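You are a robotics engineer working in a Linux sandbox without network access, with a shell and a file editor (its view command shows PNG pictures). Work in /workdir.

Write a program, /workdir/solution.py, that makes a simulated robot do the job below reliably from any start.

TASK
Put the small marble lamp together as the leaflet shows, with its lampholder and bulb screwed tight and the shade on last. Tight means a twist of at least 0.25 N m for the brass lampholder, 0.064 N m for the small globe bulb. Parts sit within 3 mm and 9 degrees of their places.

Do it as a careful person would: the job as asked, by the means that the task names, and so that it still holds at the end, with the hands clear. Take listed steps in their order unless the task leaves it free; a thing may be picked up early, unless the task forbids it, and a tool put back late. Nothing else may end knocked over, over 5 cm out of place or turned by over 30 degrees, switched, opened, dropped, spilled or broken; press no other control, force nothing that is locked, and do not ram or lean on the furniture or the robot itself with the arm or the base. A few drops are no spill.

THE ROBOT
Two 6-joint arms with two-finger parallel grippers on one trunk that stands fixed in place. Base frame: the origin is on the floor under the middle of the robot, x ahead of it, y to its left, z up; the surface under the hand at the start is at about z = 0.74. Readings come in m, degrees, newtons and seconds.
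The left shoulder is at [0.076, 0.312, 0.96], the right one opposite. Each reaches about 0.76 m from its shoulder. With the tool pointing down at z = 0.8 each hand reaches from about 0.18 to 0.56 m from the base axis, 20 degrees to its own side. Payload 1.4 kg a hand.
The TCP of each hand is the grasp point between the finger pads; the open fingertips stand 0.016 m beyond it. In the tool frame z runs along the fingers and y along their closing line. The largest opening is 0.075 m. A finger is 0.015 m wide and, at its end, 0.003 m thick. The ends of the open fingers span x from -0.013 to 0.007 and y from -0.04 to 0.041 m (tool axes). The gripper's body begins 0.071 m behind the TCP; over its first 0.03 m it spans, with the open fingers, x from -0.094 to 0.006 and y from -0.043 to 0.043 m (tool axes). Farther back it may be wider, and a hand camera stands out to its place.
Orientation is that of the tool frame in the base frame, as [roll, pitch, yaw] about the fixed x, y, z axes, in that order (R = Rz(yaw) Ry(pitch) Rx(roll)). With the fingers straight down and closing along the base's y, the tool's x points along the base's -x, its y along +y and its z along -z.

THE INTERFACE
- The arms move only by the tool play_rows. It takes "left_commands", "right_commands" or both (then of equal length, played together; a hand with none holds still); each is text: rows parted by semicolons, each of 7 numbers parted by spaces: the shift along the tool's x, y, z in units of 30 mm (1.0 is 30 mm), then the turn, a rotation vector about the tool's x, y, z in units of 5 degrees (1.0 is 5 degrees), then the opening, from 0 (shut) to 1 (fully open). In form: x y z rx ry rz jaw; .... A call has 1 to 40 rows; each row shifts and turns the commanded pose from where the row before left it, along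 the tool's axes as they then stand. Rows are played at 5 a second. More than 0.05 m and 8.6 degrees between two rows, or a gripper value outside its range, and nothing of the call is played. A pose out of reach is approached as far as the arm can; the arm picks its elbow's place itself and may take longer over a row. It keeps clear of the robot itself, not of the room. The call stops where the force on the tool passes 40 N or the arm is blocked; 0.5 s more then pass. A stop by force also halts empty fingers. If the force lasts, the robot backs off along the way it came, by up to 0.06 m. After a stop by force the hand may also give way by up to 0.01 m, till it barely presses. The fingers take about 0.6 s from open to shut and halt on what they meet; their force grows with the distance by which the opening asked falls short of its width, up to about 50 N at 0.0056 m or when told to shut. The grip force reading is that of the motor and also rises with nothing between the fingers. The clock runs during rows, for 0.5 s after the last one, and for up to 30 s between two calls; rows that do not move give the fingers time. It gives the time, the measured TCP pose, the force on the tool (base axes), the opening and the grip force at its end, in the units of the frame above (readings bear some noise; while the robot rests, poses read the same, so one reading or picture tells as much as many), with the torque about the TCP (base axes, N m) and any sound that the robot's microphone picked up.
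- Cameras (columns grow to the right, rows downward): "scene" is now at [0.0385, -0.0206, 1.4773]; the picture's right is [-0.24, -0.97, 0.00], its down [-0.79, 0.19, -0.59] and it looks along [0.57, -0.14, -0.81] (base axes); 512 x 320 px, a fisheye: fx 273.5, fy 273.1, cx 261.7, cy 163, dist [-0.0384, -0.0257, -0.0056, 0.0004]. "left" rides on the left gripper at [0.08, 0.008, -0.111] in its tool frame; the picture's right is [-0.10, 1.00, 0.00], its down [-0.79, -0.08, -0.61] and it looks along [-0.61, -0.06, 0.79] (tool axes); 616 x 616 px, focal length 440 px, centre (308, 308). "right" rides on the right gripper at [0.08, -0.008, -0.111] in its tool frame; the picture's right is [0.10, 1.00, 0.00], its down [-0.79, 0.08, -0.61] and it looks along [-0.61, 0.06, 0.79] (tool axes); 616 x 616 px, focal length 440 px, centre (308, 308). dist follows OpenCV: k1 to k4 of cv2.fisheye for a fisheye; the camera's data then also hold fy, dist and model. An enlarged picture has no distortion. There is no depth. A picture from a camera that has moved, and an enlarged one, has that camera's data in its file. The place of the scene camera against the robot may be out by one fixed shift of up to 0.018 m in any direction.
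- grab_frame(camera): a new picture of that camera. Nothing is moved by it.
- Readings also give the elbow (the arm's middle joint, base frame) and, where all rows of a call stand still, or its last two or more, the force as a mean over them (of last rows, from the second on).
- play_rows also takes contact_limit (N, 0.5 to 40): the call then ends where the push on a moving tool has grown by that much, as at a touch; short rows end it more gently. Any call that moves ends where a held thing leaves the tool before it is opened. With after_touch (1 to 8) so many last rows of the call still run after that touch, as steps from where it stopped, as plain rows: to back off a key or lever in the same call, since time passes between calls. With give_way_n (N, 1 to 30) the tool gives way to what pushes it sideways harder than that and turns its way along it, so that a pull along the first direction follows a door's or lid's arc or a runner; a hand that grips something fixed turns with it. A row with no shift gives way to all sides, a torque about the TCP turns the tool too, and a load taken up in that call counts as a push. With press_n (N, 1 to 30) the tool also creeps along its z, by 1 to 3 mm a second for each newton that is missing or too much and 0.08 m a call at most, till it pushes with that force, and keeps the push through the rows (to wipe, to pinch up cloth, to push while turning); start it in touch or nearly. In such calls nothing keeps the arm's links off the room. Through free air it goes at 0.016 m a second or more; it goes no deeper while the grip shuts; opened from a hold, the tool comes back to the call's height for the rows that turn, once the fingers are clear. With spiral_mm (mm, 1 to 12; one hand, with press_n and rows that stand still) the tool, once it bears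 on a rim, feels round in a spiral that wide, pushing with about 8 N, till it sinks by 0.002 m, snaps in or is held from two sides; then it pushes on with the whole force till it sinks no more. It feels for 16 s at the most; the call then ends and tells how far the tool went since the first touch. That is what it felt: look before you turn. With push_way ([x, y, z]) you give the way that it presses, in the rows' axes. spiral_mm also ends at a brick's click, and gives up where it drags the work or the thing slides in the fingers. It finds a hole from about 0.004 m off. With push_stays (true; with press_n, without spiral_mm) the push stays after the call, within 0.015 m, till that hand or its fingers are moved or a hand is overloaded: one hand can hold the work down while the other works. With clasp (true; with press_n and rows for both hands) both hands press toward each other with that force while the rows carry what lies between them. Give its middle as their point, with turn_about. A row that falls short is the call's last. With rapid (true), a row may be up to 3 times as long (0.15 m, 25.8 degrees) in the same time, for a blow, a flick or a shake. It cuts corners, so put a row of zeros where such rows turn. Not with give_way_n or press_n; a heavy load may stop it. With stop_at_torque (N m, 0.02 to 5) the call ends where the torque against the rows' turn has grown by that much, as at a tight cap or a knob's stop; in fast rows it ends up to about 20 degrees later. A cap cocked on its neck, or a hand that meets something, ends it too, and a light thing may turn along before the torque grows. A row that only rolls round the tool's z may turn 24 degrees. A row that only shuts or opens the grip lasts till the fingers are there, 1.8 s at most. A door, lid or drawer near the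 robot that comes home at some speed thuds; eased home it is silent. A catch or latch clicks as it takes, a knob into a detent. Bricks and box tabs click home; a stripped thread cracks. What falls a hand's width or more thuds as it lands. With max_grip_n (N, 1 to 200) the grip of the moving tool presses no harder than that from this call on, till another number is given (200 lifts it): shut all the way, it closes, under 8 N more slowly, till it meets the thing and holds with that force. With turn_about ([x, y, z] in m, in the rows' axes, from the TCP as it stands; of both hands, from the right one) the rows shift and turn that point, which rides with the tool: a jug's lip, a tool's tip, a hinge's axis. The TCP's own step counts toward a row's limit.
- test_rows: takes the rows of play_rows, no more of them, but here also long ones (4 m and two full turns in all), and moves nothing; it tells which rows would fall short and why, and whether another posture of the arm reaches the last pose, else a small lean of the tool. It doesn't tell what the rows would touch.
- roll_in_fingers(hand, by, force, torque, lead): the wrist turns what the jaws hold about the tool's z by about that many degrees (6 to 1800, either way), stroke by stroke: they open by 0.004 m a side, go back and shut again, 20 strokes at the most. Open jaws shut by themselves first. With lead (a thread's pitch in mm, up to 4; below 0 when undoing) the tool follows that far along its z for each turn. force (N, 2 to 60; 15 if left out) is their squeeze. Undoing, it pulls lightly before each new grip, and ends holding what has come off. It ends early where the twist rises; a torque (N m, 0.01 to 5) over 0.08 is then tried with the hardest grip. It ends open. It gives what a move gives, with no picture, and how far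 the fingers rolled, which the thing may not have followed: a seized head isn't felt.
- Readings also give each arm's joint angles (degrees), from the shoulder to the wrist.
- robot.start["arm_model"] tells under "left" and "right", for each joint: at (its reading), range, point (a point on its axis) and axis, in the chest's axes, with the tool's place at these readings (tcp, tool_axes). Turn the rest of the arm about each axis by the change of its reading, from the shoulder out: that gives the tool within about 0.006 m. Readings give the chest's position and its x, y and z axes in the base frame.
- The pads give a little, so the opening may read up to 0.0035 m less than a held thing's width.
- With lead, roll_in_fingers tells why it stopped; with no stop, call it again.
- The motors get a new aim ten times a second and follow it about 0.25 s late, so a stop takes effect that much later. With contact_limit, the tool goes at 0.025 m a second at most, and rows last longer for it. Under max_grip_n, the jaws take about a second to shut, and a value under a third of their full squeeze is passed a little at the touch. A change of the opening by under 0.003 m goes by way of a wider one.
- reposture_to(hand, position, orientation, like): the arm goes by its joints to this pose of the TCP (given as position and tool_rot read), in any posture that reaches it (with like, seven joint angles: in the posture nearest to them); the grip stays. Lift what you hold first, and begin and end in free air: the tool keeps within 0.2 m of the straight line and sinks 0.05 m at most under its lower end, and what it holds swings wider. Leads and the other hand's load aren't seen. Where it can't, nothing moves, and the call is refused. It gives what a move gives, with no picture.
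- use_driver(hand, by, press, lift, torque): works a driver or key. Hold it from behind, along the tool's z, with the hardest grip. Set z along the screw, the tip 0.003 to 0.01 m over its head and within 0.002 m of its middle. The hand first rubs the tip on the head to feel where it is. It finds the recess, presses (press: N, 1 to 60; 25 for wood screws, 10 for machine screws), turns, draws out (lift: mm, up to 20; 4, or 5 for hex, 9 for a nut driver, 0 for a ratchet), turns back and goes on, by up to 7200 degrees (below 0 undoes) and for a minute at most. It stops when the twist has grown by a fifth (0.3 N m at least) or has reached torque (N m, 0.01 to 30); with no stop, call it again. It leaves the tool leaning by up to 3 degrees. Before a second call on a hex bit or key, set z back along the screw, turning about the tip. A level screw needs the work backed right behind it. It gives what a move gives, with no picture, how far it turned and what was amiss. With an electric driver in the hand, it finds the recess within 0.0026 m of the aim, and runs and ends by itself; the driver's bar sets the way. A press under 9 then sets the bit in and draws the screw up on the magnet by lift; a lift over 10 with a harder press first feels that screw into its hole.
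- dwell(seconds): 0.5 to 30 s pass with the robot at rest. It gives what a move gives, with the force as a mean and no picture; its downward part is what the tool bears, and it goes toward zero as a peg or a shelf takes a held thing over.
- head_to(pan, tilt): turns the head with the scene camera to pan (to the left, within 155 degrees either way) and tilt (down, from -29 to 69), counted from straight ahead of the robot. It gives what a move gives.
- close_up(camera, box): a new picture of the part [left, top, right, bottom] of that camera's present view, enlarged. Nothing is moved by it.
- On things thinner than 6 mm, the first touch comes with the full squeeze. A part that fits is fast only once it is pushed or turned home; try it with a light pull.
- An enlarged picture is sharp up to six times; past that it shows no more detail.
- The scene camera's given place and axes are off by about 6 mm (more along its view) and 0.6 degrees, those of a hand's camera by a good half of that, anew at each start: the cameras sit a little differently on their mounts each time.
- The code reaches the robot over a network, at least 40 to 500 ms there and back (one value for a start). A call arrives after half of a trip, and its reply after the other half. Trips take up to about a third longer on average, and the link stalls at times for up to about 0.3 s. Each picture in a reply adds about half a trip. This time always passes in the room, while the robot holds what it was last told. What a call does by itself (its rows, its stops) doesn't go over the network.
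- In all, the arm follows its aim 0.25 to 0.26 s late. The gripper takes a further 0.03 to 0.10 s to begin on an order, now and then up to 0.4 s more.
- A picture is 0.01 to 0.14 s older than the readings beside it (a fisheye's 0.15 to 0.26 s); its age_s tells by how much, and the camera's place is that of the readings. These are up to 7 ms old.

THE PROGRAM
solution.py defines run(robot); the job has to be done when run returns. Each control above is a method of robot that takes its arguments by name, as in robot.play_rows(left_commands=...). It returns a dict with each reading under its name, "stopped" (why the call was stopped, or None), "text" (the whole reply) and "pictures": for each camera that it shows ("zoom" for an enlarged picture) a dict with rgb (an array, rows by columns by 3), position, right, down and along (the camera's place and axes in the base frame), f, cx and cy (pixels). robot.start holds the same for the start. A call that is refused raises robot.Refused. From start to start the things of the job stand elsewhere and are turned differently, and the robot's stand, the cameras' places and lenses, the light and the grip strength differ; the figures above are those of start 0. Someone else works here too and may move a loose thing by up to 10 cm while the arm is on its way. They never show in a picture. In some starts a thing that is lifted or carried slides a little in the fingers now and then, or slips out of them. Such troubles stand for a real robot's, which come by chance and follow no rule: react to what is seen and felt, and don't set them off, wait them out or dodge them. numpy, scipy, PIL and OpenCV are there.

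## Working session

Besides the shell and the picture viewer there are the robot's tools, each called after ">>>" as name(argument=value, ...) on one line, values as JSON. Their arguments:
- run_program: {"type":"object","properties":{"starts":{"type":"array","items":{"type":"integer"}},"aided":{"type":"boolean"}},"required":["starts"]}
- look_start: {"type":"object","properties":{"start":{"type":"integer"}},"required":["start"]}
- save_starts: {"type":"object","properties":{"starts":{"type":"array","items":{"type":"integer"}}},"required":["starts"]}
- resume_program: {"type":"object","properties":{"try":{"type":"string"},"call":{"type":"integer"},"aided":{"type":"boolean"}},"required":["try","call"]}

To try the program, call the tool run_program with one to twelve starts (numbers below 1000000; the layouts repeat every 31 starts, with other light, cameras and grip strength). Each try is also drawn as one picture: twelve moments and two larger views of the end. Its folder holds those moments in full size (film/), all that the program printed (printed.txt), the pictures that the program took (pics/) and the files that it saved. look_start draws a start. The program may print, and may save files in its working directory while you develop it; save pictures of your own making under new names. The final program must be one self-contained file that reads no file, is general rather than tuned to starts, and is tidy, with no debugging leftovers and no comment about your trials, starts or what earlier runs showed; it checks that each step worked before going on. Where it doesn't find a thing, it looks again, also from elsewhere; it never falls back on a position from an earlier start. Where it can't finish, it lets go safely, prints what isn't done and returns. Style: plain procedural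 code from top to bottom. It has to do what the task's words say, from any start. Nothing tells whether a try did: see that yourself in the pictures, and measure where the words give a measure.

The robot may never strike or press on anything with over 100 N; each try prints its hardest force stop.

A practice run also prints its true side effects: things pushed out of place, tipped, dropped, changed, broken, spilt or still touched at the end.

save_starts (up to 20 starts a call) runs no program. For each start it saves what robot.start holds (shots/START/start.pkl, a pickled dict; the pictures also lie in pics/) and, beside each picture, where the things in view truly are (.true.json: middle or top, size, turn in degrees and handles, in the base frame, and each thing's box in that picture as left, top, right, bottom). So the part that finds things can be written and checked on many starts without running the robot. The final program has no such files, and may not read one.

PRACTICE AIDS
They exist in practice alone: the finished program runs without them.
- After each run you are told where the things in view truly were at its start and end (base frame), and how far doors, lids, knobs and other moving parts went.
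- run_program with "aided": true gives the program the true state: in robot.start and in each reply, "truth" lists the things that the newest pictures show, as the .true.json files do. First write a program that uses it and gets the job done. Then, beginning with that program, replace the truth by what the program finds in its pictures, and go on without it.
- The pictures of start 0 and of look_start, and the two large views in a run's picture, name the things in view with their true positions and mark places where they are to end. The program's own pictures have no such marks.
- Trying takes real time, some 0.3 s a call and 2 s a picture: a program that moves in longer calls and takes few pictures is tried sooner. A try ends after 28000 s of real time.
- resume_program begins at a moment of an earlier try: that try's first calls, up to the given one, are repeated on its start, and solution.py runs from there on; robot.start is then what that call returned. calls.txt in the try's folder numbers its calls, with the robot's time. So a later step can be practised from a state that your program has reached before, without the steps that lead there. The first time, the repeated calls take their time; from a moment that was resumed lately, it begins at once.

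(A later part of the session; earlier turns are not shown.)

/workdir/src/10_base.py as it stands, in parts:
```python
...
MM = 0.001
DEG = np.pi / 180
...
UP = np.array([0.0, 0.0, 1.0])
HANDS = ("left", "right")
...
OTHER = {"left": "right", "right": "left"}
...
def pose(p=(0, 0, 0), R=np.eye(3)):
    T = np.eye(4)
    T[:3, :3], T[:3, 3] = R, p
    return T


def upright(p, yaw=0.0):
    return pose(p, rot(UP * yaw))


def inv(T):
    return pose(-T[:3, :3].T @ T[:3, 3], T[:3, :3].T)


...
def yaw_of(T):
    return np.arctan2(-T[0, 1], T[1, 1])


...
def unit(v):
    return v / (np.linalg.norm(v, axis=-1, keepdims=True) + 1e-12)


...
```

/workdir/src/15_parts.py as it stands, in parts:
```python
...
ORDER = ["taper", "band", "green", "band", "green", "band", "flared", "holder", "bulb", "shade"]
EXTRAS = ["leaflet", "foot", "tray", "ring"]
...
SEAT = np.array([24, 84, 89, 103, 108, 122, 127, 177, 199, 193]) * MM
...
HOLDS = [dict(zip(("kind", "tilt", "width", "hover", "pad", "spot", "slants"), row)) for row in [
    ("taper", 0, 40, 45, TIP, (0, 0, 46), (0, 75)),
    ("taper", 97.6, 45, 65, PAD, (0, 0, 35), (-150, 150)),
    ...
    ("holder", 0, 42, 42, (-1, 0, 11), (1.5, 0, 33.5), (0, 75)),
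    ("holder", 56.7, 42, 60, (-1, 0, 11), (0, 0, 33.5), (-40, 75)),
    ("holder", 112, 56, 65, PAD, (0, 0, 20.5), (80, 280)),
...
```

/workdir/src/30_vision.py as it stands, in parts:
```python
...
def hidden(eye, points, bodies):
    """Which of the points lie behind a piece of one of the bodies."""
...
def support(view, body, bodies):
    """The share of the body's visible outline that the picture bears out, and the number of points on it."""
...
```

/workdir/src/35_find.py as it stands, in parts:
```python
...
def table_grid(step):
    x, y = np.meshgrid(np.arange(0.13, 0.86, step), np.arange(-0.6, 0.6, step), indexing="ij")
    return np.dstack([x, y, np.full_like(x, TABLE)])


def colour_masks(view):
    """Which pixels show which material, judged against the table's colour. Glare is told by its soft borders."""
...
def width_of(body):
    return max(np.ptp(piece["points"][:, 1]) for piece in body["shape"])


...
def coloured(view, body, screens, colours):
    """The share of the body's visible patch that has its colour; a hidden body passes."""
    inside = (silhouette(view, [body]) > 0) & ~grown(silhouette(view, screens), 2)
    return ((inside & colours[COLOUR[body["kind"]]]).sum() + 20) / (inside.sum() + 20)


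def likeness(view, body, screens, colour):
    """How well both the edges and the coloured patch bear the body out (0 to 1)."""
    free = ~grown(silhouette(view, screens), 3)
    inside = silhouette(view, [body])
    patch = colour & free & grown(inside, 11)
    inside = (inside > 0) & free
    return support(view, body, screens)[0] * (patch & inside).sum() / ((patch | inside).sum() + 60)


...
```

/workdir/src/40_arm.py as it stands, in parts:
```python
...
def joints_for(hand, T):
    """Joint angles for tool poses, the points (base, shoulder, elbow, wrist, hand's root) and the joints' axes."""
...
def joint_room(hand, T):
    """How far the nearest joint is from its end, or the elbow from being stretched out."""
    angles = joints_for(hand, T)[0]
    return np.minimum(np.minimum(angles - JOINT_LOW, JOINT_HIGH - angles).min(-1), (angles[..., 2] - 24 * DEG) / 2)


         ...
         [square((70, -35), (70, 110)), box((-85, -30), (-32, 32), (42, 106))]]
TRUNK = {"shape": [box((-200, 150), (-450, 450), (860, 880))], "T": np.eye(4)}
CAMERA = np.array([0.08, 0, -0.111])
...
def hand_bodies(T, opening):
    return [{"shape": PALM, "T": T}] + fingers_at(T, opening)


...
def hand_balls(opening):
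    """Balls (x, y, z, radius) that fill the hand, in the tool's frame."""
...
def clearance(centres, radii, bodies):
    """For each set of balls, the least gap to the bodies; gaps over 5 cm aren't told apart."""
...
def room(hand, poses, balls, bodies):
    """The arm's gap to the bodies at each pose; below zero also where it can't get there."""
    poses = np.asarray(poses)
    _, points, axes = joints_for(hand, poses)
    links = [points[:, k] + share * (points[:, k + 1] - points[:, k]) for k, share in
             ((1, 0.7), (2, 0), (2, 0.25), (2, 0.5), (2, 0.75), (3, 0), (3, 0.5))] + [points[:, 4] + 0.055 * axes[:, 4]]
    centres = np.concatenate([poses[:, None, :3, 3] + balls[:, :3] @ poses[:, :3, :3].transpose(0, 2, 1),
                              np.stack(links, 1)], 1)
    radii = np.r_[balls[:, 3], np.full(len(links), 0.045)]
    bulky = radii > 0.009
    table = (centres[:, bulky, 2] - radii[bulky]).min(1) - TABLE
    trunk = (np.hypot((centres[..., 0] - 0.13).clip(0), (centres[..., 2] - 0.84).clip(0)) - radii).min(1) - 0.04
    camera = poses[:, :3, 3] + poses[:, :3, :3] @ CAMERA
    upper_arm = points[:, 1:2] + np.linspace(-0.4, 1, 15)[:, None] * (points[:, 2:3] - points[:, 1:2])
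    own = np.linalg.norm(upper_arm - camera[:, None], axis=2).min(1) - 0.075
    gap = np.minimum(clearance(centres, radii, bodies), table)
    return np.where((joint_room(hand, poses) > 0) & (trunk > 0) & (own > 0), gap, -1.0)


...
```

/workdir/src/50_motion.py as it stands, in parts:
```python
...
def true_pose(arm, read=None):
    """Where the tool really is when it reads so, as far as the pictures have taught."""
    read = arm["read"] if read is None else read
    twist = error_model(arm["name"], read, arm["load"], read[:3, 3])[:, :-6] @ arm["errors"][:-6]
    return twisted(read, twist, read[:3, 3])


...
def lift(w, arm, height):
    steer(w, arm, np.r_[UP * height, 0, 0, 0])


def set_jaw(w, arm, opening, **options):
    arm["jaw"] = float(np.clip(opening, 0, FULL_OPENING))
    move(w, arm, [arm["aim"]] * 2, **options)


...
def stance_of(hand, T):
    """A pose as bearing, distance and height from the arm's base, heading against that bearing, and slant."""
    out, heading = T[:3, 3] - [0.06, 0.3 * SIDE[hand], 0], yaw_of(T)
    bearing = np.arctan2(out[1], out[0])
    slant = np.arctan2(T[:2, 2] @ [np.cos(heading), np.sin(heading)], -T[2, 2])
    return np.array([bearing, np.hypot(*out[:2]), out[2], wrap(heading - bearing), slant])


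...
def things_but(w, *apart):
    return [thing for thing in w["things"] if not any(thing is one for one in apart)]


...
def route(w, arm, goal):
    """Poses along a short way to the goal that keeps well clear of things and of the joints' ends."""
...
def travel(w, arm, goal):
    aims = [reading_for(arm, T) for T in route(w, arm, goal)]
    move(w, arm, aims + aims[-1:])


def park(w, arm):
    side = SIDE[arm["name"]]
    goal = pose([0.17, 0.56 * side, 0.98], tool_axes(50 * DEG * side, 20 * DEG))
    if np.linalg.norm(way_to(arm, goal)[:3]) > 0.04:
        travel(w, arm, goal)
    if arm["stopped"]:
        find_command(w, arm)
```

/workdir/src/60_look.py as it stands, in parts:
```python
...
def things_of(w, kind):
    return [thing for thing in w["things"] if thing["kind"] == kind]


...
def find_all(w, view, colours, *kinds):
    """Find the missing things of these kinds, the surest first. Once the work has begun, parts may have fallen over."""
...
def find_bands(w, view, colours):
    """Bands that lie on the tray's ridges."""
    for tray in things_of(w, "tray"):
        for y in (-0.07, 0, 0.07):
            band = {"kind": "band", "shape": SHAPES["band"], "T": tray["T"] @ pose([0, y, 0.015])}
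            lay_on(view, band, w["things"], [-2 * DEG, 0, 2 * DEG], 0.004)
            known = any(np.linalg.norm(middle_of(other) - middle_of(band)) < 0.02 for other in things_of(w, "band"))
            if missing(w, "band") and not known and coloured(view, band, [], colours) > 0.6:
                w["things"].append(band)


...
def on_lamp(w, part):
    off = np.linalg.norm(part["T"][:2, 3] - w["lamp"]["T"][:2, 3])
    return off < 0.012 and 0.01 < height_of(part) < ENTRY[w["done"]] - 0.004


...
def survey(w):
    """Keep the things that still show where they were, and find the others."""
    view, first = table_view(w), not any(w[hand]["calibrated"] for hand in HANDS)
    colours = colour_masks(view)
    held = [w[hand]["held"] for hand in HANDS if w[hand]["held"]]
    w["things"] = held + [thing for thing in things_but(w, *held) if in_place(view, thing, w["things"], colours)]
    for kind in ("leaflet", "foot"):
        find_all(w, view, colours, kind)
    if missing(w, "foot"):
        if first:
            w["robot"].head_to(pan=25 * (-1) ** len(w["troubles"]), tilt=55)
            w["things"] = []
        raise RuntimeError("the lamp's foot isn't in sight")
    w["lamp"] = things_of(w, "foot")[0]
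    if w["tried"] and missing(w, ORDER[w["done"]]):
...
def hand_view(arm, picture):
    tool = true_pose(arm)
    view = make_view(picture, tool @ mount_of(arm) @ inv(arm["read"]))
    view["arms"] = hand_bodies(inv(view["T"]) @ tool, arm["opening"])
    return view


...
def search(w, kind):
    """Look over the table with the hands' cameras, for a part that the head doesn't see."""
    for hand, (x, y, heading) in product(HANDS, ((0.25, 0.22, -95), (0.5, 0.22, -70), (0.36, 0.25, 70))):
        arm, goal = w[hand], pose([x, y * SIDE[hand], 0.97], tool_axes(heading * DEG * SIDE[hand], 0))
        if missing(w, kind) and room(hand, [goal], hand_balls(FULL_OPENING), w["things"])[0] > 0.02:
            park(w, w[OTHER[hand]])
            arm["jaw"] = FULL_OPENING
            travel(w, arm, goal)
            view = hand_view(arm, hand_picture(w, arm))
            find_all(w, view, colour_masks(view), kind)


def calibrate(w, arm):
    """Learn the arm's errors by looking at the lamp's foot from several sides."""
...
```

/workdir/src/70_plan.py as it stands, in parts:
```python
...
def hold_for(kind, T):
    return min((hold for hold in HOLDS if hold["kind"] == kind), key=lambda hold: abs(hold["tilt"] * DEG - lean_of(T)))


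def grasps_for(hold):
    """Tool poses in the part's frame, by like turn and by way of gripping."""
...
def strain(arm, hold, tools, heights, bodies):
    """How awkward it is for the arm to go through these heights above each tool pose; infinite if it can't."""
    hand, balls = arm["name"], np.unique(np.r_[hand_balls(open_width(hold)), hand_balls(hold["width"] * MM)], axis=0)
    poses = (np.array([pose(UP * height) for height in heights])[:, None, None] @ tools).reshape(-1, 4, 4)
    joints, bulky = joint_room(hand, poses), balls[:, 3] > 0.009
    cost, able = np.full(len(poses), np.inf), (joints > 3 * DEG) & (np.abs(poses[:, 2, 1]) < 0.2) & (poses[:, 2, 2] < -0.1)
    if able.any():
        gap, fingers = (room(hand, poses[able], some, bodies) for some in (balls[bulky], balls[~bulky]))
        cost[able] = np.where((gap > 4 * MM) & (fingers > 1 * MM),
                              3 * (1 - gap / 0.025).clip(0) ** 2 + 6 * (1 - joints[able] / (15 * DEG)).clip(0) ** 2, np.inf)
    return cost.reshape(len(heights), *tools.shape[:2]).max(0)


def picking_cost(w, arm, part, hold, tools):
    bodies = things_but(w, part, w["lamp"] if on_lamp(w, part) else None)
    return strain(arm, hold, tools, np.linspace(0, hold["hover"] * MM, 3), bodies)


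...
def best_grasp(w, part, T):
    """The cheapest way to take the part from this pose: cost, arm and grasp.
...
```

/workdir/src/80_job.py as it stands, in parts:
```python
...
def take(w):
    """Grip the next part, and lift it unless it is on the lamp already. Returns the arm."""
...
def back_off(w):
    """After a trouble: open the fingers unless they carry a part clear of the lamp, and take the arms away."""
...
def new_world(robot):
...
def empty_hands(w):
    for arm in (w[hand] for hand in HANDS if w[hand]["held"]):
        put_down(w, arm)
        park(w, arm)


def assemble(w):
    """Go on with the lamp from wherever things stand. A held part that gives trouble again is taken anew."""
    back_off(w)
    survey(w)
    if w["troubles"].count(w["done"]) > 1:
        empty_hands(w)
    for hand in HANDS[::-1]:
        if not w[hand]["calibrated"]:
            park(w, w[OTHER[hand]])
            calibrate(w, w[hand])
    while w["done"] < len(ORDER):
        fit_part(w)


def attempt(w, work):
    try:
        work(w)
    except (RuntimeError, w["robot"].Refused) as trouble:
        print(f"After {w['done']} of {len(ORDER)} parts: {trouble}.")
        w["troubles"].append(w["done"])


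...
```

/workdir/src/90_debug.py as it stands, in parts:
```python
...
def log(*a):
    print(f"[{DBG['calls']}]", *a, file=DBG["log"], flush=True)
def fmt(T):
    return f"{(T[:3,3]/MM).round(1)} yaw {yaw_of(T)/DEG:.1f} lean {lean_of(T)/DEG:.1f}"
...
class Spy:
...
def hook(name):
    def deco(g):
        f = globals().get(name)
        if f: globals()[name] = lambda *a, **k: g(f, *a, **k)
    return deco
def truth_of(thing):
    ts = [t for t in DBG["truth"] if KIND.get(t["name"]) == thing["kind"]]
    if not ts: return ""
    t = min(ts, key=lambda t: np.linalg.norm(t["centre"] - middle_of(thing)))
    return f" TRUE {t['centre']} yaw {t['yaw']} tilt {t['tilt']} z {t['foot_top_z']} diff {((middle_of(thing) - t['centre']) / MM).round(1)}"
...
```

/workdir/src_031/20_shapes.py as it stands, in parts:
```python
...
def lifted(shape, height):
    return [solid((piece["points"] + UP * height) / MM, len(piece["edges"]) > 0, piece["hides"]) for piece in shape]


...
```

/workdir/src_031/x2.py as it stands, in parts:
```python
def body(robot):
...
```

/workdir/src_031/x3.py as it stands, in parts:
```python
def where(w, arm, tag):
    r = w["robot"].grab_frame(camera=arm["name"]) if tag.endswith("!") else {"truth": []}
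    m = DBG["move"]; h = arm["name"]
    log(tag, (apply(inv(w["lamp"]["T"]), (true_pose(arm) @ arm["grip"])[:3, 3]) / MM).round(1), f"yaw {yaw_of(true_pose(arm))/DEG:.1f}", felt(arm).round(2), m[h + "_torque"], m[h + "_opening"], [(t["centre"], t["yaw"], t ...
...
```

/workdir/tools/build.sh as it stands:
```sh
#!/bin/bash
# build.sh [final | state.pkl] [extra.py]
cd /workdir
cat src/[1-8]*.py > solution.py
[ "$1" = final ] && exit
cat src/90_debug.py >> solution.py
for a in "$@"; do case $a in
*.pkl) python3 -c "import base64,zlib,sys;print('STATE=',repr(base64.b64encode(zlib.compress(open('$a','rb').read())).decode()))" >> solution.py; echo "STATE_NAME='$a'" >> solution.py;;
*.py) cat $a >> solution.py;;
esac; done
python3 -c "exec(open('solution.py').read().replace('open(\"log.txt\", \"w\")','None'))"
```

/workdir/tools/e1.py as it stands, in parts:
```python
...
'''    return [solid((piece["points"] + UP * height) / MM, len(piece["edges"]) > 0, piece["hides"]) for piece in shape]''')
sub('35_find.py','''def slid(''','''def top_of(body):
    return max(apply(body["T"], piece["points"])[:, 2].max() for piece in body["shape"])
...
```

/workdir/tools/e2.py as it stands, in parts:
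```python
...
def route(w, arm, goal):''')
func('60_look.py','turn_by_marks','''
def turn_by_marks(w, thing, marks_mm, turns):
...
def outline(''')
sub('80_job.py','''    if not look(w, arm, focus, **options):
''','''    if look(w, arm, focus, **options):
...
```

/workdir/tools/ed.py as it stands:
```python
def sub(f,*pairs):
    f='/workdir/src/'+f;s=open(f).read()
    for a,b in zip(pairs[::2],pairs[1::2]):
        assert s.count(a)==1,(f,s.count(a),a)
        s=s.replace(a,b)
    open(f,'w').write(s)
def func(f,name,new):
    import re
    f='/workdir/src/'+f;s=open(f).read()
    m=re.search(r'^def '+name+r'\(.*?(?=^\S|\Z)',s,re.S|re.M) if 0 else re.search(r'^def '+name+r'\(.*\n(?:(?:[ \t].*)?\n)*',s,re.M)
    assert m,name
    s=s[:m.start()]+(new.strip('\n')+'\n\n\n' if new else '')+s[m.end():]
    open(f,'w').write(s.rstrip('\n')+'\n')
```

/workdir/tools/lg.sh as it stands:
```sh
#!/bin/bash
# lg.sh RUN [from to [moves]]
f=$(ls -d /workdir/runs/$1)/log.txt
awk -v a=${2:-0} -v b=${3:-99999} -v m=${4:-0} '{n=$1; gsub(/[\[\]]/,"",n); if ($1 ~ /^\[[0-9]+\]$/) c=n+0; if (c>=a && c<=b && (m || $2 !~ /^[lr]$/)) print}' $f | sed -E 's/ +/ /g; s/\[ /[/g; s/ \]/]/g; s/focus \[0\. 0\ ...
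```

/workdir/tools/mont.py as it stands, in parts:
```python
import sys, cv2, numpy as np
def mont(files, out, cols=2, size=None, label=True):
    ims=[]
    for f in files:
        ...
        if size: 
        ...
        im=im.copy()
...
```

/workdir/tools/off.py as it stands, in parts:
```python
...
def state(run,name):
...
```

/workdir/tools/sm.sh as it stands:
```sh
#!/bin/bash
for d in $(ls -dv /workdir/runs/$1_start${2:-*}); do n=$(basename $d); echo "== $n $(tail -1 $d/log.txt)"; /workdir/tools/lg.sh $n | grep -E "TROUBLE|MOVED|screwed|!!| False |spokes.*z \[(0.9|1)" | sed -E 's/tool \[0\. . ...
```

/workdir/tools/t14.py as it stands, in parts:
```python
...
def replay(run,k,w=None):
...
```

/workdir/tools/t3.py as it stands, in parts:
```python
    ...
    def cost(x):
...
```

```bash
cd /workdir/tools; cat > e.py <<'E'
from ed import *
sub('40_arm.py','(-200, 150), (-450, 450), (860, 880)','(-200, 150), (-400, 400), (860, 890)',
'''    trunk = (np.hypot((centres[..., 0] - 0.13).clip(0), (centres[..., 2] - 0.84).clip(0)) - radii).min(1) - 0.04
''','''    beyond = (centres - TRUNK["shape"][0]["points"].max(0)).clip(0)
    trunk = (np.hypot(beyond[..., 0], beyond[..., 2]) - radii).min(1) - 0.018
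''','''    gap = np.minimum(clearance(centres, radii, bodies), table)
    return np.where((joint_room(hand, poses) > 0) & (trunk > 0) & (own > 0), gap, -1.0)''',
'''    gap = np.min([clearance(centres, radii, bodies), table, trunk], axis=0)
    return np.where((joint_room(hand, poses) > 0) & (own > 0), gap, -1.0)''')
sub('60_look.py','''    view["arms"] = hand_bodies(inv(view["T"]) @ tool, arm["opening"])
''','''    view["arms"] = hand_bodies(inv(view["T"]) @ tool, arm["opening"]) + [dict(TRUNK, T=inv(view["T"]))]
''','''            find_all(w, view, colour_masks(view), kind)
''','''            colours = colour_masks(view)
            find_bands(w, view, colours)
            find_all(w, view, colours, kind)
''','''and coloured(view, band, [], colours) > 0.6:''','''and coloured(view, band, [], colours) > 0.6 and support(view, band, [])[0] > 0.3:''')
sub('70_plan.py','''    return strain(arm, hold, tools, np.linspace(0, hold["hover"] * MM, 3), bodies)
''','''    cost = strain(arm, hold, tools, np.linspace(0, hold["hover"] * MM, 3), bodies)
    targets = tools[..., :3, 3].reshape(-1, 3)
    cameras = targets + (tools[..., :3, :3] @ CAMERA).reshape(-1, 3) + UP * hold["hover"] * MM
    return cost + 20 * hidden(cameras, targets, [TRUNK]).reshape(cost.shape)
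''')
sub('35_find.py','np.arange(0.13, 0.86, step)','np.arange(0.15, 0.86, step)',
'''    return support(view, body, screens)[0] * (patch & inside).sum() / ((patch | inside).sum() + 60)
''','''    share, count = support(view, body, screens)
    return share * min(count / 25, 1) * (patch & inside).sum() / ((patch | inside).sum() + 60)
''')
sub('80_job.py','''    """Go on with the lamp from wherever things stand. A held part that gives trouble again is taken anew."""
    back_off(w)
    survey(w)
    if w["troubles"].count(w["done"]) > 1:
        empty_hands(w)
''','''    """Go on with the lamp from wherever things stand. A part that gives trouble again is sought and taken anew."""
    kind, troubles = ORDER[w["done"]], w["troubles"].count(w["done"])
    back_off(w)
    survey(w)
    if troubles > 1:
        empty_hands(w)
''','''            calibrate(w, w[hand])
''','''            calibrate(w, w[hand])
    if troubles in (3, 6):
        w["things"] = things_but(w, *[part for part in things_of(w, kind) if not on_lamp(w, part)])
        search(w, kind)
''')
E
python3 e.py; cat > t15.py <<'E'
exec(open('t14.py').read())
w=state('033_start14','341'); p=things_of(w,'holder')[0]; w['tried']=[]
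for k in range(4):
    c,arm,g=best_grasp(w,p,p['T']); print(c,arm['name'],stance_of(arm['name'],p['T']@g)/[DEG,1,1,DEG,DEG]); w['tried'].append((arm['name'],p['T']@g))
w=replay('033_start0',0);print(things_of(w,'bulb')[0]['T'][:3,3])
E
python3 t15.py
cat > ../src/x9.py <<'E'

DROP = {"rng": None, "plan": None}
@hook("slide_on")
def _(f, w, arm, yaw):
    log("LINED UP", arm["hold"]["tilt"], truth_of(arm["held"])); lift(w, arm, 0.015); raise KeyError
def drop(w):
    arm = next((w[h] for h in HANDS if w[h]["held"]), None) or take(w); rng = DROP["rng"]
    for _ in range(200):
        a, r = rng.uniform(-np.pi, np.pi), rng.uniform(0.03, 0.22)
        s = stance_of(arm["name"], true_pose(arm)); T = pose(w["lamp"]["T"][:3, 3] + [r * np.cos(a), r * np.sin(a), 0.28 - 0.7 * r], true_pose(arm)[:3, :3])
        if joint_room(arm["name"], T) > 10 * DEG and T[0, 3] > 0.27:
            try: route(w, arm, T); break
            except RuntimeError: pass
    travel(w, arm, T); log("DROP", arm["held"]["kind"], fmt(arm["held"]["T"]), f"r {r:.2f}")
    set_jaw(w, arm, 0.07); set_jaw(w, arm, 0)
def run(robot):
    w = new_world(Spy(robot)); DROP["rng"] = rng = np.random.default_rng(int(robot.start["left_position"][0] * 1e4))
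    try:
        back_off(w); survey(w)
        for hand in HANDS[::-1]:
            park(w, w[OTHER[hand]]); calibrate(w, w[hand])
        for step in rng.permutation([0, 0, 6, 6, 7, 7, 8, 8, 2, 1])[:6]:
            w["done"], w["tried"], w["troubles"] = int(step), [], []
            if ORDER[step] in DROP.setdefault("lost", []): continue
            try: drop(w)
            except RuntimeError as e: log("NO DROP", e); back_off(w); survey(w); empty_hands(w); continue
            w["troubles"] = [w["done"]]
            try:
                while len(w["troubles"]) < 4: attempt(w, assemble)
                print("LOST", ORDER[step]); log("LOST", ORDER[step]); DROP["lost"].append(ORDER[step]); attempt(w, back_off)
            except KeyError: print("ok", ORDER[step])
            attempt(w, empty_hands); attempt(w, back_off); survey(w)
    except Exception:
        log(traceback.format_exc()); print(traceback.format_exc()[-900:])
def missing(w, kind):
    return (EXTRAS + ORDER).count(kind) - len(things_of(w, kind))
E
./build.sh src/x9.py
```

```text
inf left [-72.4675   0.5006   0.7845  72.3573  -0.0001]
inf left [-72.4675   0.5006   0.7845  72.3573  -0.0001]
inf left [-72.4675   0.5006   0.7845  72.3573  -0.0001]
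inf left [-72.4675   0.5006   0.7845  72.3573  -0.0001]
033_start0 3s 14 lea0.75 foo0.76 sha0.85 tra0.44 hol0.84 rin0.62 tap0.82 fla0.61 bul0.51 gre0.75 gre0.73
[ 0.3535 -0.4823  0.74  ]
```

```bash
cd /workdir/tools; cat > t15.py <<'E'
exec(open('t14.py').read())
w=state('033_start14','341'); p=things_of(w,'holder')[0]; w['tried']=[]
hold=dict(hold_for('holder',p['T']),slants=(-45,60)); G=grasps_for(hold)[:,::3]; tools=p['T']@G
B=hand_balls(0.064); B=B[B[:,3]>0.009]
for h in HANDS:
    print(h,'slants -45..60 step 15: joint/trunk/obst')
    for k in range(24):
        j=joint_room(h,tools[k])/DEG; a=room(h,tools[k],B,[])/MM; b=room(h,tools[k],B,things_but(w,p))/MM
        if j.max()>0: print(f'{k*15:4d}',' '.join(f'{x:3.0f}/{y:3.0f}/{z:3.0f}' if x>0 and y>-900 else '   own     ' if x>0 else '     -     ' for x,y,z in zip(j,a,b)))
E
python3 t15.py
```

```text
left slants -45..60 step 15: joint/trunk/obst
   0      -           -           -        9/-18/-18  17/-33/-33  21/-33/-33  23/-51/-51  24/-58/-58
  15      -           -       10/  2/-10  14/-18/-18  15/-33/-33  14/-33/-33  11/-50/-50      -     
  30  17/ 16/-47  19/ 31/-31  19/  3/-14  17/-18/-18  13/-33/-33   4/-33/-33      -           -     
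  45  15/ 16/-51  13/ 25/-44  10/  6/-16   5/-18/-18      -           -           -           -     
 165   7/-63/-63   7/-58/-58   4/-58/-58      -           -           -           -           -     
 180  22/-63/-63  23/-58/-58  20/-58/-58  15/-42/-42  10/-28/-28      -           -           -     
 195      -        9/-58/-58  14/-58/-58  15/-40/-40  14/-36/-36  11/-11/-15   3/ 12/-29      -     
 210      -           -           -       11/-36/-36  16/-36/-36  19/-18/-18  20/  2/-19  18/  7/-34
 225      -           -           -        6/-36/-36  18/-36/-36  25/-23/-23  29/ -6/-17  30/  7/-43
 240      -           -           -           -       19/-33/-33  29/-23/-23  36/-11/-11  39/  1/-15
 255      -           -           -           -       20/-26/-26  32/-20/-20  41/-14/-14  47/ -8/ -8
 270      -           -           -           -       21/-14/-14  34/-14/-14  43/-14/-14  45/-14/-14
 285      -           -           -           -       21/-15/-15  35/-20/-20  44/-25/-25  41/-30/-30
 300      -           -           -           -       21/-33/-33  34/-33/-33  44/-35/-35  43/-51/-51
 315      -           -           -           -       20/-33/-33  33/-33/-33  42/-36/-36  48/-58/-58
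 330      -           -           -           -       20/-33/-33  30/-33/-33  38/-44/-44  43/-58/-58
 345      -           -           -        4/-18/-18  18/-33/-33  26/-33/-33  32/-50/-50  33/-58/-58
right slants -45..60 step 15: joint/trunk/obst
   0  21/ 16/-22  36/ 33/-30  44/  2/-41  32/-18/-18  20/-33/-33  10/-33/-33   2/-51/-51   0/-58/-58
  15  18/ 16/-44  33/ 32/-45  47/  2/-42  33/-18/-18  19/-33/-33    own           -           -     
  30  16/ 16/-34  31/ 31/-31  46/  3/-43  33/-18/-18    own         own           -           -     
  45  16/ 16/ -8  31/ 25/-24  46/  6/-27  34/-18/-18    own         own           -           -     
  60  17/ 16/ -8  32/ 10/ -4  47/  3/ -8  33/-15/-15  19/-33/-33    own           -           -     
  75  20/  0/  0  35/ -3/ -3  45/ -6/ -6  32/-10/-10  20/-15/-15   9/-20/-20   0/-25/-25      -     
  90  25/-14/-14  39/-14/-14  42/-14/-14  30/-14/-14  21/-14/-14  13/-14/-14   9/-14/-14  12/-14/-14
 105  32/-39/-39  44/-36/-36  37/-36/-36  28/-31/-31  22/-26/-26  18/-20/-20  19/-14/-14      -     
 120  40/-63/-63  40/-55/-55  32/-36/-36  26/-36/-36  23/-33/-33  22/-23/-23   3/-11/-11      -     
 135  41/-63/-63  32/-62/-62  26/-50/-50  23/-36/-36  21/-36/-36   6/-23/-23      -           -     
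 150  30/-63/-63  23/-58/-58  20/-58/-58  20/-36/-36   6/-36/-36      -           -           -     
 165  18/-63/-63  13/-58/-58  14/-58/-58   4/-40/-40      -           -           -           -     
 180   5/-63/-63   3/-58/-58   1/-58/-58      -           -           -           -           -     
 255   2/-39/-39   1/-36/-36      -           -           -           -           -           -     
 270  15/-14/-24  11/-14/-14  12/-14/-14   0/-14/-14      -           -           -           -     
 285  27/  0/-38  21/ -3/-15  18/ -7/ -7  17/-11/-11   2/-15/-15      -           -           -     
 300  38/ 16/-32  30/ 10/-17  25/  3/ -6  23/-15/-15  17/-33/-33   2/-33/-33      -           -     
 315  42/ 16/-36  38/ 25/-19  31/  6/ -6  25/-18/-18  23/-33/-33  18/-33/-33      -           -     
 330  34/ 16/-17  46/ 31/-19  36/  3/ -6  28/-18/-18  22/-33/-33  20/-33/-33  17/-44/-44      -     
 345  27/ 16/ -8  40/ 32/  3  41/  2/-15  30/-18/-18  21/-33/-33  14/-33/-33  12/-50/-50  16/-63/-63
```

```bash
cd /workdir/tools; cat > t16.py <<'E'
exec(open('off.py').read())
import re
from scipy.optimize import least_squares
L=pickle.load(open('../runs/035_start14/body.pkl','rb'))
Ts=[];OK=[]
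for S,t in L:
    m=re.search(r'\(row (\d+): ([^;]*)(; short by ([\d.]+))?',t)
    if m and 'body' in m.group(2) and int(m.group(1))>5: Ts.append(pose([float(m.group(4)),0,0])@S[int(m.group(1))-1])
    elif not m: OK.append(S[-1])
Ts=np.array(Ts)
def dist(c,p):
    d=np.stack([c[...,0]-0.149,np.maximum(c[...,2]-p[0],p[1]-c[...,2])],-1)
    return np.linalg.norm(d.clip(0),axis=-1)+d.max(-1).clip(None,0)
def pts(p):
    x0,x1,y,z0,z1=p[3:8]; u=np.linspace(0,1,9); P=[]
    for a in u:
        for b in (0,1):
            for c in (0,1): P+=[(a,b,c),(b,a,c),(b,c,a)]
    return np.array(P)*[x1-x0,2*y,z1-z0]+[x0,-y,z0]
def res(p,Ts=Ts):
    c=Ts[:,None,:3,3]+pts(p)@Ts[:,:3,:3].transpose(0,2,1)
    return dist(c,p).min(1)-p[2]
p0=np.array([.89,.86,.02,-.094,.006,.043,-.101,-.071])
r=res(p0)+.02; print(np.percentile(r,[0,10,25,50,75,90,100])/MM)
s=least_squares(lambda p:np.r_[res(p),.05*(p-p0)],p0,loss='cauchy',f_scale=.002); print(s.x,np.percentile(res(s.x),[0,10,25,50,75,90,100])/MM)
r=res(s.x)
for T,e in list(zip(Ts,r))[::2]:
    if abs(e)>.004: st=stance_of('left',T); print(T[:3,3],round(yaw_of(T)/DEG),round(st[4]/DEG),round(e/MM), (dist(joints_for('left',T)[1][3:5],s.x)/MM).round())
E
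python3 t16.py
```

```text
[-1.2993 15.7803 22.4061 30.7174 39.9405 50.3884 86.26  ]
[ 0.8041  0.8763  0.0377 -0.065   0.0224  0.3056 -0.0865  0.0216] [-1.6005 -1.2865 -0.744   0.0266  0.9636  2.6432 38.287 ]
[ 0.161  -0.0544  0.8777] 0 15 9 [319. 246.]
[ 0.169  -0.1137  0.8755] -7 22 5 [316. 242.]
[0.222  0.0952 0.8224] -133 17 4 [275. 206.]
[0.203  0.0481 0.8744] -80 20 4 [314. 247.]
```

```bash
cd /workdir/tools; sed -i '/^def pts/,$d' t16.py; cat >> t16.py <<'E'
rng=np.random.default_rng(0)
def res(p,Ts=Ts):
    S=p[2:].reshape(-1,4); P=np.r_[S[:,:3],S[:,:3]*[1,-1,1]]
    c=Ts[:,None,:3,3]+P@Ts[:,:3,:3].transpose(0,2,1)
    return (dist(c,p)-np.r_[S[:,3],S[:,3]]).min(1)
for n in (1,2,3,4):
    best=None
    for k in range(25):
        p0=np.r_[.89,.85,(rng.uniform([-.08,0,-.13,.02],[0,.03,0,.06],(n,4))).ravel()]
        s=least_squares(res,p0,loss='cauchy',f_scale=.002,bounds=(np.r_[.86,.6,[-.1,0,-.2,0]*n],np.r_[.92,.86,[.05,.06,.02,.12]*n]),max_nfev=60)
        if best is None or s.cost<best.cost: best=s
    print(n,(best.x/MM).round(),(np.percentile(res(best.x),[0,10,25,50,75,90,100])/MM).round(1))
E
python3 t16.py
```

```text
1 [868. 758. -24.  21. -57.  60.] [-18.9  -7.3  -3.    0.9   8.1  21.1  75.2]
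2 [860. 779. -12.  42. -62.  40.  -8.  36. -11.  31.] [-8.3 -3.6 -1.5  0.2  3.  19.  80.4]
3 [ 860.  790.   -5.   35.    1.   25.   50.    0. -120.   46.  -23.   28.  -50.   53.] [-26.4  -5.   -1.6   0.1   2.5   5.5  38.5]
4 [860. 765. -78.  38. -65.  41.  -4.  37.   3.  23.   2.  60. -62.  19. -20.  29. -39.  46.] [-7.1 -2.1 -0.7  0.1  1.4  4.3 86. ]
```

```bash
cd /workdir/tools; cat > e.py <<'E'
from ed import *
s=open('../src/15_parts.py').read().split('\n')
s=[l.replace('(0, 75))','(-40, 75))') if l.startswith('    ("') and not any(k in l for k in ('band','shade')) else l for l in s]
open('../src/15_parts.py','w').write('\n'.join(s))
sub('70_plan.py','''        cost[able] = np.where((gap > 4 * MM) & (fingers > 1 * MM),
                              3 * (1 - gap / 0.025).clip(0) ** 2 + 6 * (1 - joints[able] / (15 * DEG)).clip(0) ** 2, np.inf)
''','''        cramp = 3 * (1 - gap / 0.025).clip(0) ** 2 + 20 * (1 - gap / (6 * MM)).clip(0)
        cost[able] = np.where(np.minimum(gap, fingers) > 0, cramp + 6 * (1 - joints[able] / (15 * DEG)).clip(0) ** 2, np.inf)
''')
E
python3 e.py; cat > t15.py <<'E'
exec(open('t14.py').read())
w=state('033_start14','341'); p=things_of(w,'holder')[0]; w['tried']=[]
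for k in range(3):
    c,arm,g=best_grasp(w,p,p['T']); print(c,arm['name'],stance_of(arm['name'],p['T']@g)/[DEG,1,1,DEG,DEG]); w['tried']+=[(arm['name'],p['T']@g)]*5
rng=np.random.default_rng(0); n=0; bad=[]
for d in sorted(glob.glob('../runs/031_start*')):
    w=state(os.path.basename(d),'*_0'); w['tried']=[]; out=[]
    for step,kind in enumerate(ORDER):
        w['done']=step
        if not things_of(w,kind): continue
        c,p=min(((best_grasp(w,p,p['T'])[0],p) for p in things_of(w,kind)),key=lambda e:e[0]); out.append(f'{c:.1f}')
        for k in range(12*(kind!='band')):
            T=upright(p['T'][:3,3]+np.r_[rng.uniform(.04,.1)*unit(rng.normal(size=2)),0],rng.uniform(0,6))
            if T[0,3]<0.18+width_of(p)/2 or clearance(T[None,None,:3,3]+UP*.004,np.array([width_of(p)*.6]),things_but(w,p))[0]<0.01: continue
            c=best_grasp(w,p,T)[0]; n+=1
            if c>25: bad.append((d[-2:],kind,T[:2,3].round(2),round(yaw_of(T)/DEG)%90,round(c,0)))
        w['things']=things_but(w,p); w['lamp']['shape']=w['lamp']['shape']+lifted(p['shape'],SEAT[step])
    print(d[-2:],*out)
print(n,*bad,sep='\n')
E
python3 t15.py
```

```text
18.671585502386755 right [ 39.9278   0.2006   0.7831  19.9621 -35.    ]
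24.504274923601486 right [ 38.5148   0.1936   0.7845 -98.625  -10.0001]
24.77326404070711 right [ 37.5808   0.1982   0.7831 -52.691  -35.0001]
t0 0.2 0.1 0.0 0.0 0.9 0.0 0.0 0.2 0.0 0.1
t1 0.2 0.1 0.0 0.0 0.0 0.0 0.3 0.0 0.0
10 12.0 0.1 0.0 0.0 0.0 0.0 0.1 0.0 0.0 0.0
11 1.9 0.1 0.0 0.0 0.0 0.7 0.0 0.0 0.0 0.1
12 0.2 0.1 0.0 0.0 0.0 0.0 1.8 0.0 0.0 0.1
14 0.2 0.1 0.0 0.0 0.0 0.0 0.0 18.7 0.0 0.2
t2 0.2 0.1 0.0 0.0 0.0 0.0 0.0 0.0 0.8 0.0
t3 0.2 0.1 0.0 0.0 0.0 0.0 0.6 0.0 0.1 0.1
t5 0.5 0.9 0.0 0.0 0.6 0.1 0.0 0.0 1.8 0.1
t6 0.2 0.1 0.8 0.0 0.8 0.0 0.1 0.0 0.0 0.1
t7 3.0 0.1 0.0 0.0 0.3 0.0 0.0 0.0 0.1 0.1
t8 0.2 0.1 0.0 0.0 0.0 0.0 0.1 0.0 0.0 0.1
681
('t0', 'green', array([0.78, 0.22]), 5, np.float64(inf))
('t0', 'green', array([0.74, 0.17]), 5, np.float64(inf))
('t0', 'green', array([0.75, 0.31]), 58, np.float64(inf))
('t0', 'green', array([0.79, 0.25]), 83, np.float64(inf))
('t0', 'green', array([0.76, 0.24]), 60, np.float64(inf))
('t0', 'green', array([0.72, 0.18]), 22, np.float64(inf))
('t0', 'green', array([0.73, 0.27]), 15, np.float64(inf))
('11', 'green', array([0.21, 0.05]), 1, np.float64(inf))
('12', 'green', array([ 0.21, -0.05]), 4, np.float64(inf))
```

```bash
cd /workdir; ls -v runs/033_start14/state*_7.pkl | head -1; tools/build.sh $(ls -v runs/033_start14/state*_7.pkl | head -1)
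```

```text
runs/033_start14/state_335_7.pkl
```

>>> resume_program(try="033_start14", call=335, aided=true)

```text
start 14: the program ran to its end; ended at 994 s after 404 calls; force stops 0; side effects: none; picture: runs/036_start14/film.png
truly, at the start (base frame, m): tall marble taper middle [0.357, 0.012, 0.77], turned 121.0 degrees; brass band middle [0.44, 0.215, 0.757], turned -90.0 degrees; brass band middle [0.44, 0.145, 0.757], turned -90.0 degrees; brass band middle [0.44, 0.075, 0.757], turned -90.0 degrees; green marble block middle [0.39, 0.316, 0.747], turned -39.0 degrees; green marble block middle [0.274, 0.116, 0.747], turned 88.0 degrees; flared marble block middle [0.47, -0.084, 0.765], turned 58.0 degrees; small linen lampshade middle [0.29, -0.342, 0.785], turned -107.0 degrees; brass lampholder middle [0.21, -0.183, 0.759], turned 132.0 degrees; small globe bulb middle [0.471, -0.468, 0.772], turned 138.0 degrees; marble lamp foot middle [0.355, -0.13, 0.835], turned -90.0 degrees; leaflet middle [0.656, 0.006, 0.873], turned -81.0 degrees
truly, at the end (base frame, m): tall marble taper middle [0.355, -0.13, 0.794], turned 90.0 degrees; brass band middle [0.355, -0.13, 0.826], turned 180.0 degrees; brass band middle [0.355, -0.131, 0.864], turned -179.0 degrees; brass band middle [0.355, -0.131, 0.845], turned -180.0 degrees; green marble block middle [0.355, -0.131, 0.836], turned -90.0 degrees; green marble block middle [0.355, -0.13, 0.855], turned 91.0 degrees; flared marble block middle [0.355, -0.13, 0.892], turned 89.0 degrees; small linen lampshade middle [0.355, -0.13, 0.978], turned 30.0 degrees; brass lampholder middle [0.355, -0.13, 0.936], turned 25.0 degrees; small globe bulb middle [0.355, -0.13, 0.971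], turned -147.0 degrees; model shelf middle [0.305, 0.855, 0.757], turned 0.0 degrees; model end panel middle [0.43, 0.838, 0.782], turned -180.0 degrees
The lamp is put together.
```

```bash
cd /workdir; tools/sm.sh 036; tools/build.sh src/x9.py
```

```text
== 036_start14 [739] real 1517 cpu 29 routes 3
[361] ** MOVED brass lampholder [0.27 0.075 0.759] 39.0 0
[537] screwed 103 median 0.08 last [0.11 0.11 0.28 0.46 0.32 0.36 0.6 0.46]
[688] screwed 74 median 0.06 last [0.05 0.06 0.06 0.06 0.11 0.17 0.34 0.46]
[712] spokes 120.8 -> 120.8 TRUE yaw 31.0 tilt 1 z [1.024 1.119] 
[716] spokes 120.1 -> 120.1 TRUE yaw 30.0 tilt 1 z [1.01 1.102] 
[739] spokes 119.5 -> 121.0 TRUE yaw 30.0 tilt 0 z [0.933 1.023] 
```

>>> run_program(starts=[4,9,13,15], aided=true)

```text
start 4: the program ran to its end; ended at 1052 s after 673 calls; force stops 0; side effects: lamp lower was dropped, not set down; lamp band was dropped, not set down; lamp upper was dropped, not set down; lamp holder was dropped, not set down; picture: runs/037_start4/film.png
truly, at the start (base frame, m): tall marble taper middle [0.346, 0.06, 0.77], turned 69.0 degrees; brass band middle [0.44, 0.265, 0.757], turned -90.0 degrees; brass band middle [0.44, 0.195, 0.757], turned -90.0 degrees; brass band middle [0.44, 0.125, 0.757], turned -90.0 degrees; green marble block middle [0.328, 0.244, 0.747], turned -40.0 degrees; green marble block middle [0.303, 0.17, 0.747], turned -29.0 degrees; flared marble block middle [0.281, -0.31, 0.765], turned -69.0 degrees; small linen lampshade middle [0.434, -0.281, 0.785], turned -32.0 degrees; brass lampholder middle [0.263, -0.217, 0.759], turned 64.0 degrees; small globe bulb middle [0.53, -0.455, 0.772], turned -118.0 degrees; marble lamp foot middle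 [0.355, -0.08, 0.835], turned -90.0 degrees; leaflet middle [0.67, 0.019, 0.873], turned -87.0 degrees
truly, at the end (base frame, m): tall marble taper middle [0.41, -0.053, 0.794], turned 69.0 degrees; brass band middle [0.299, 0.011, 0.742], turned 90.0 degrees; brass band middle [0.44, 0.195, 0.757], turned -90.0 degrees; brass band middle [0.272, 0.33, 0.742], turned -15.0 degrees; green marble block middle [0.328, 0.244, 0.747], turned -40.0 degrees; green marble block middle [0.303, 0.17, 0.747], turned -29.0 degrees; flared marble block middle [0.346, -0.275, 0.761], turned 75.0 degrees; small linen lampshade middle [0.508, -0.31, 0.785], turned -45.0 degrees; brass lampholder middle [0.353, 0.077, 0.759], turned -73.0 degrees; small globe bulb middle [0.53, -0.455, 0.772], turned -118.0 degrees; model shelf middle [0.305, 0.905, 0.757], turned 0.0 degrees
After 6 of 10 parts: the flared isn't where it should be.
ok flared
After 0 of 10 parts: the taper isn't where it should be.
After 0 of 10 parts: the taper isn't where it should be.
After 0 of 10 parts: no hand can take the taper.
LOST taper
ok band
ok flared
After 7 of 10 parts: no hand can bring the holder to the lamp.
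After 7 of 10 parts: no hand can bring the holder to the lamp.
After 7 of 10 parts: the holder isn't in sight.
LOST holder

start 9: the program ran to its end; ended at 586 s after 302 calls; force stops 0; side effects: lamp lower is still touched; picture: runs/037_start9/film.png
truly, at the start (base frame, m): tall marble taper middle [0.345, 0.124, 0.77], turned -117.0 degrees; brass band middle [0.54, 0.315, 0.757], turned -90.0 degrees; brass band middle [0.54, 0.245, 0.757], turned -90.0 degrees; brass band middle [0.54, 0.175, 0.757], turned -90.0 degrees; green marble block middle [0.455, 0.266, 0.747], turned -163.0 degrees; green marble block middle [0.395, 0.402, 0.747], turned -165.0 degrees; flared marble block middle [0.342, 0.034, 0.765], turned 6.0 degrees; small linen lampshade middle [0.588, -0.354, 0.785], turned -151.0 degrees; brass lampholder middle [0.319, -0.074, 0.759], turned -84.0 degrees; small globe bulb middle [0.343, -0.29, 0.772], turned -163.0 degrees; marble lamp foot middle [0.455, -0.03, 0.835], turned -90.0 degrees
truly, at the end (base frame, m): tall marble taper middle [0.305, -0.129, 0.892], turned 17.0 degrees; brass band middle [0.54, 0.315, 0.757], turned -90.0 degrees; brass band middle [0.54, 0.245, 0.757], turned -90.0 degrees; brass band middle [0.54, 0.175, 0.757], turned -90.0 degrees; green marble block middle [0.455, 0.266, 0.747], turned -163.0 degrees; green marble block middle [0.395, 0.402, 0.747], turned -165.0 degrees; flared marble block middle [0.342, 0.034, 0.765], turned 6.0 degrees; small linen lampshade middle [0.588, -0.354, 0.785], turned -151.0 degrees; brass lampholder middle [0.281, -0.158, 0.759], turned -55.0 degrees; small globe bulb middle [0.457, 0.004, 0.796], turned -163.0 degrees; marble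 lamp foot middle [0.455, -0.03, 0.835], turned -90.0 degrees
ok holder
After 8 of 10 parts: the bulb isn't in sight.
After 8 of 10 parts: the bulb isn't in sight.
After 8 of 10 parts: no hand can take the bulb.
LOST bulb
ok taper
ile "solution.py", line 808, in move
    raise RuntimeError(f"the {arm['name']} arm stopped: {stop}")
RuntimeError: the right arm stopped: out of reach

During handling of the above exception, another exception occurred:

Traceback (most recent call last):
  File "solution.py", line 1816, in run
    except RuntimeError as e: log("NO DROP", e); back_off(w); survey(w); empty_hands(w); continue
                                                 ~~~~~~~~^^^
  File "solution.py", line 1614, in back_off
    park(w, w[hand])
    ~~~~^^^^^^^^^^^^
  File "solution.py", line 967, in park
    travel(w, arm, goal)
    ~~~~~~^^^^^^^^^^^^^^
  File "solution.py", line 960, in travel
    move(w, arm, aims + aims[-1:])
    ~~~~^^^^^^^^^^^^^^^^^^^^^^^^^^
  File "solution.py", line 808, in move
    raise RuntimeError(f"the {arm['name']} arm stopped: {stop}")
RuntimeError: the right arm stopped: out of reach

start 13: the program ran to its end; ended at 1075 s after 496 calls; force stops 0; side effects: none; picture: runs/037_start13/film.png
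truly, at the start (base frame, m): tall marble taper middle [0.609, -0.007, 0.77], turned -150.0 degrees; brass band middle [0.54, 0.315, 0.757], turned -90.0 degrees; brass band middle [0.54, 0.245, 0.757], turned -90.0 degrees; brass band middle [0.54, 0.175, 0.757], turned -90.0 degrees; green marble block middle [0.284, 0.158, 0.747], turned -2.0 degrees; green marble block middle [0.357, 0.355, 0.747], turned 179.0 degrees; flared marble block middle [0.413, -0.268, 0.765], turned -94.0 degrees; small linen lampshade middle [0.549, -0.297, 0.785], turned -86.0 degrees; brass lampholder middle [0.314, 0.047, 0.759], turned -127.0 degrees; small globe bulb middle [0.556, -0.171, 0.772], turned 69.0 degrees
truly, at the end (base frame, m): tall marble taper middle [0.397, -0.089, 0.794], turned -150.0 degrees; brass band middle [0.54, 0.315, 0.757], turned -90.0 degrees; brass band middle [0.54, 0.245, 0.757], turned -90.0 degrees; brass band middle [0.54, 0.175, 0.757], turned -90.0 degrees; green marble block middle [0.434, 0.021, 0.771], turned -1.0 degrees; green marble block middle [0.273, 0.165, 0.747], turned 75.0 degrees; flared marble block middle [0.276, -0.07, 0.765], turned 165.0 degrees; small linen lampshade middle [0.549, -0.297, 0.785], turned -86.0 degrees; brass lampholder middle [0.314, 0.047, 0.759], turned -127.0 degrees; small globe bulb middle [0.418, -0.029, 0.794], turned 117.0 degrees
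After 8 of 10 parts: the foot or the held part isn't where it should be.
ok bulb
ok flared
ok green
After 0 of 10 parts: the taper isn't where it should be.
After 0 of 10 parts: the taper isn't where it should be.
After 0 of 10 parts: the taper isn't where it should be.
LOST taper
After 8 of 10 parts: the bulb isn't in sight.
After 8 of 10 parts: the bulb isn't in sight.
After 8 of 10 parts: the bulb isn't in sight.
LOST bulb

start 15: the program ran to its end; ended at 925 s after 481 calls; force stops 0; side effects: lamp upper was dropped, not set down; lamp lower was dropped, not set down; lamp holder was dropped, not set down; picture: runs/037_start15/film.png
truly, at the start (base frame, m): tall marble taper middle [0.389, 0.455, 0.77], turned -42.0 degrees; brass band middle [0.44, 0.315, 0.757], turned -90.0 degrees; brass band middle [0.44, 0.245, 0.757], turned -90.0 degrees; brass band middle [0.44, 0.175, 0.757], turned -90.0 degrees; green marble block middle [0.306, 0.228, 0.747], turned -160.0 degrees; green marble block middle [0.511, 0.063, 0.747], turned -115.0 degrees; flared marble block middle [0.221, -0.028, 0.765], turned 107.0 degrees; small linen lampshade middle [0.464, -0.434, 0.785], turned 100.0 degrees; brass lampholder middle [0.21, -0.223, 0.759], turned 4.0 degrees; small globe bulb middle [0.386, -0.162, 0.772], turned 179.0 degrees; marble lamp foot middle [0.355, -0.03, 0.835], turned -90.0 degrees; leaflet middle [0.681, -0.084, 0.873], turned -83.0 degrees
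truly, at the end (base frame, m): tall marble taper middle [0.405, 0.127, 0.768], turned -129.0 degrees; brass band middle [0.44, 0.315, 0.757], turned -90.0 degrees; brass band middle [0.44, 0.245, 0.757], turned -90.0 degrees; brass band middle [0.444, 0.184, 0.757], turned -113.0 degrees; green marble block middle [0.294, 0.017, 0.771], turned -160.0 degrees; green marble block middle [0.503, -0.061, 0.747], turned 179.0 degrees; flared marble block middle [0.262, 0.147, 0.765], turned 89.0 degrees; small linen lampshade middle [0.464, -0.434, 0.785], turned 100.0 degrees; brass lampholder middle [0.256, -0.214, 0.759], turned -27.0 degrees; small globe bulb middle [0.553, -0.079, 0.756], turned -142.0 degrees
ok bulb
After 8 of 10 parts: the bulb isn't where it should be.
After 8 of 10 parts: the bulb isn't where it should be.
After 8 of 10 parts: the bulb isn't in sight.
LOST bulb
ok green
ok flared
After 0 of 10 parts: the taper isn't where it should be.
After 0 of 10 parts: the taper isn't where it should be.
After 0 of 10 parts: the taper isn't where it should be.
LOST taper
ok holder
```

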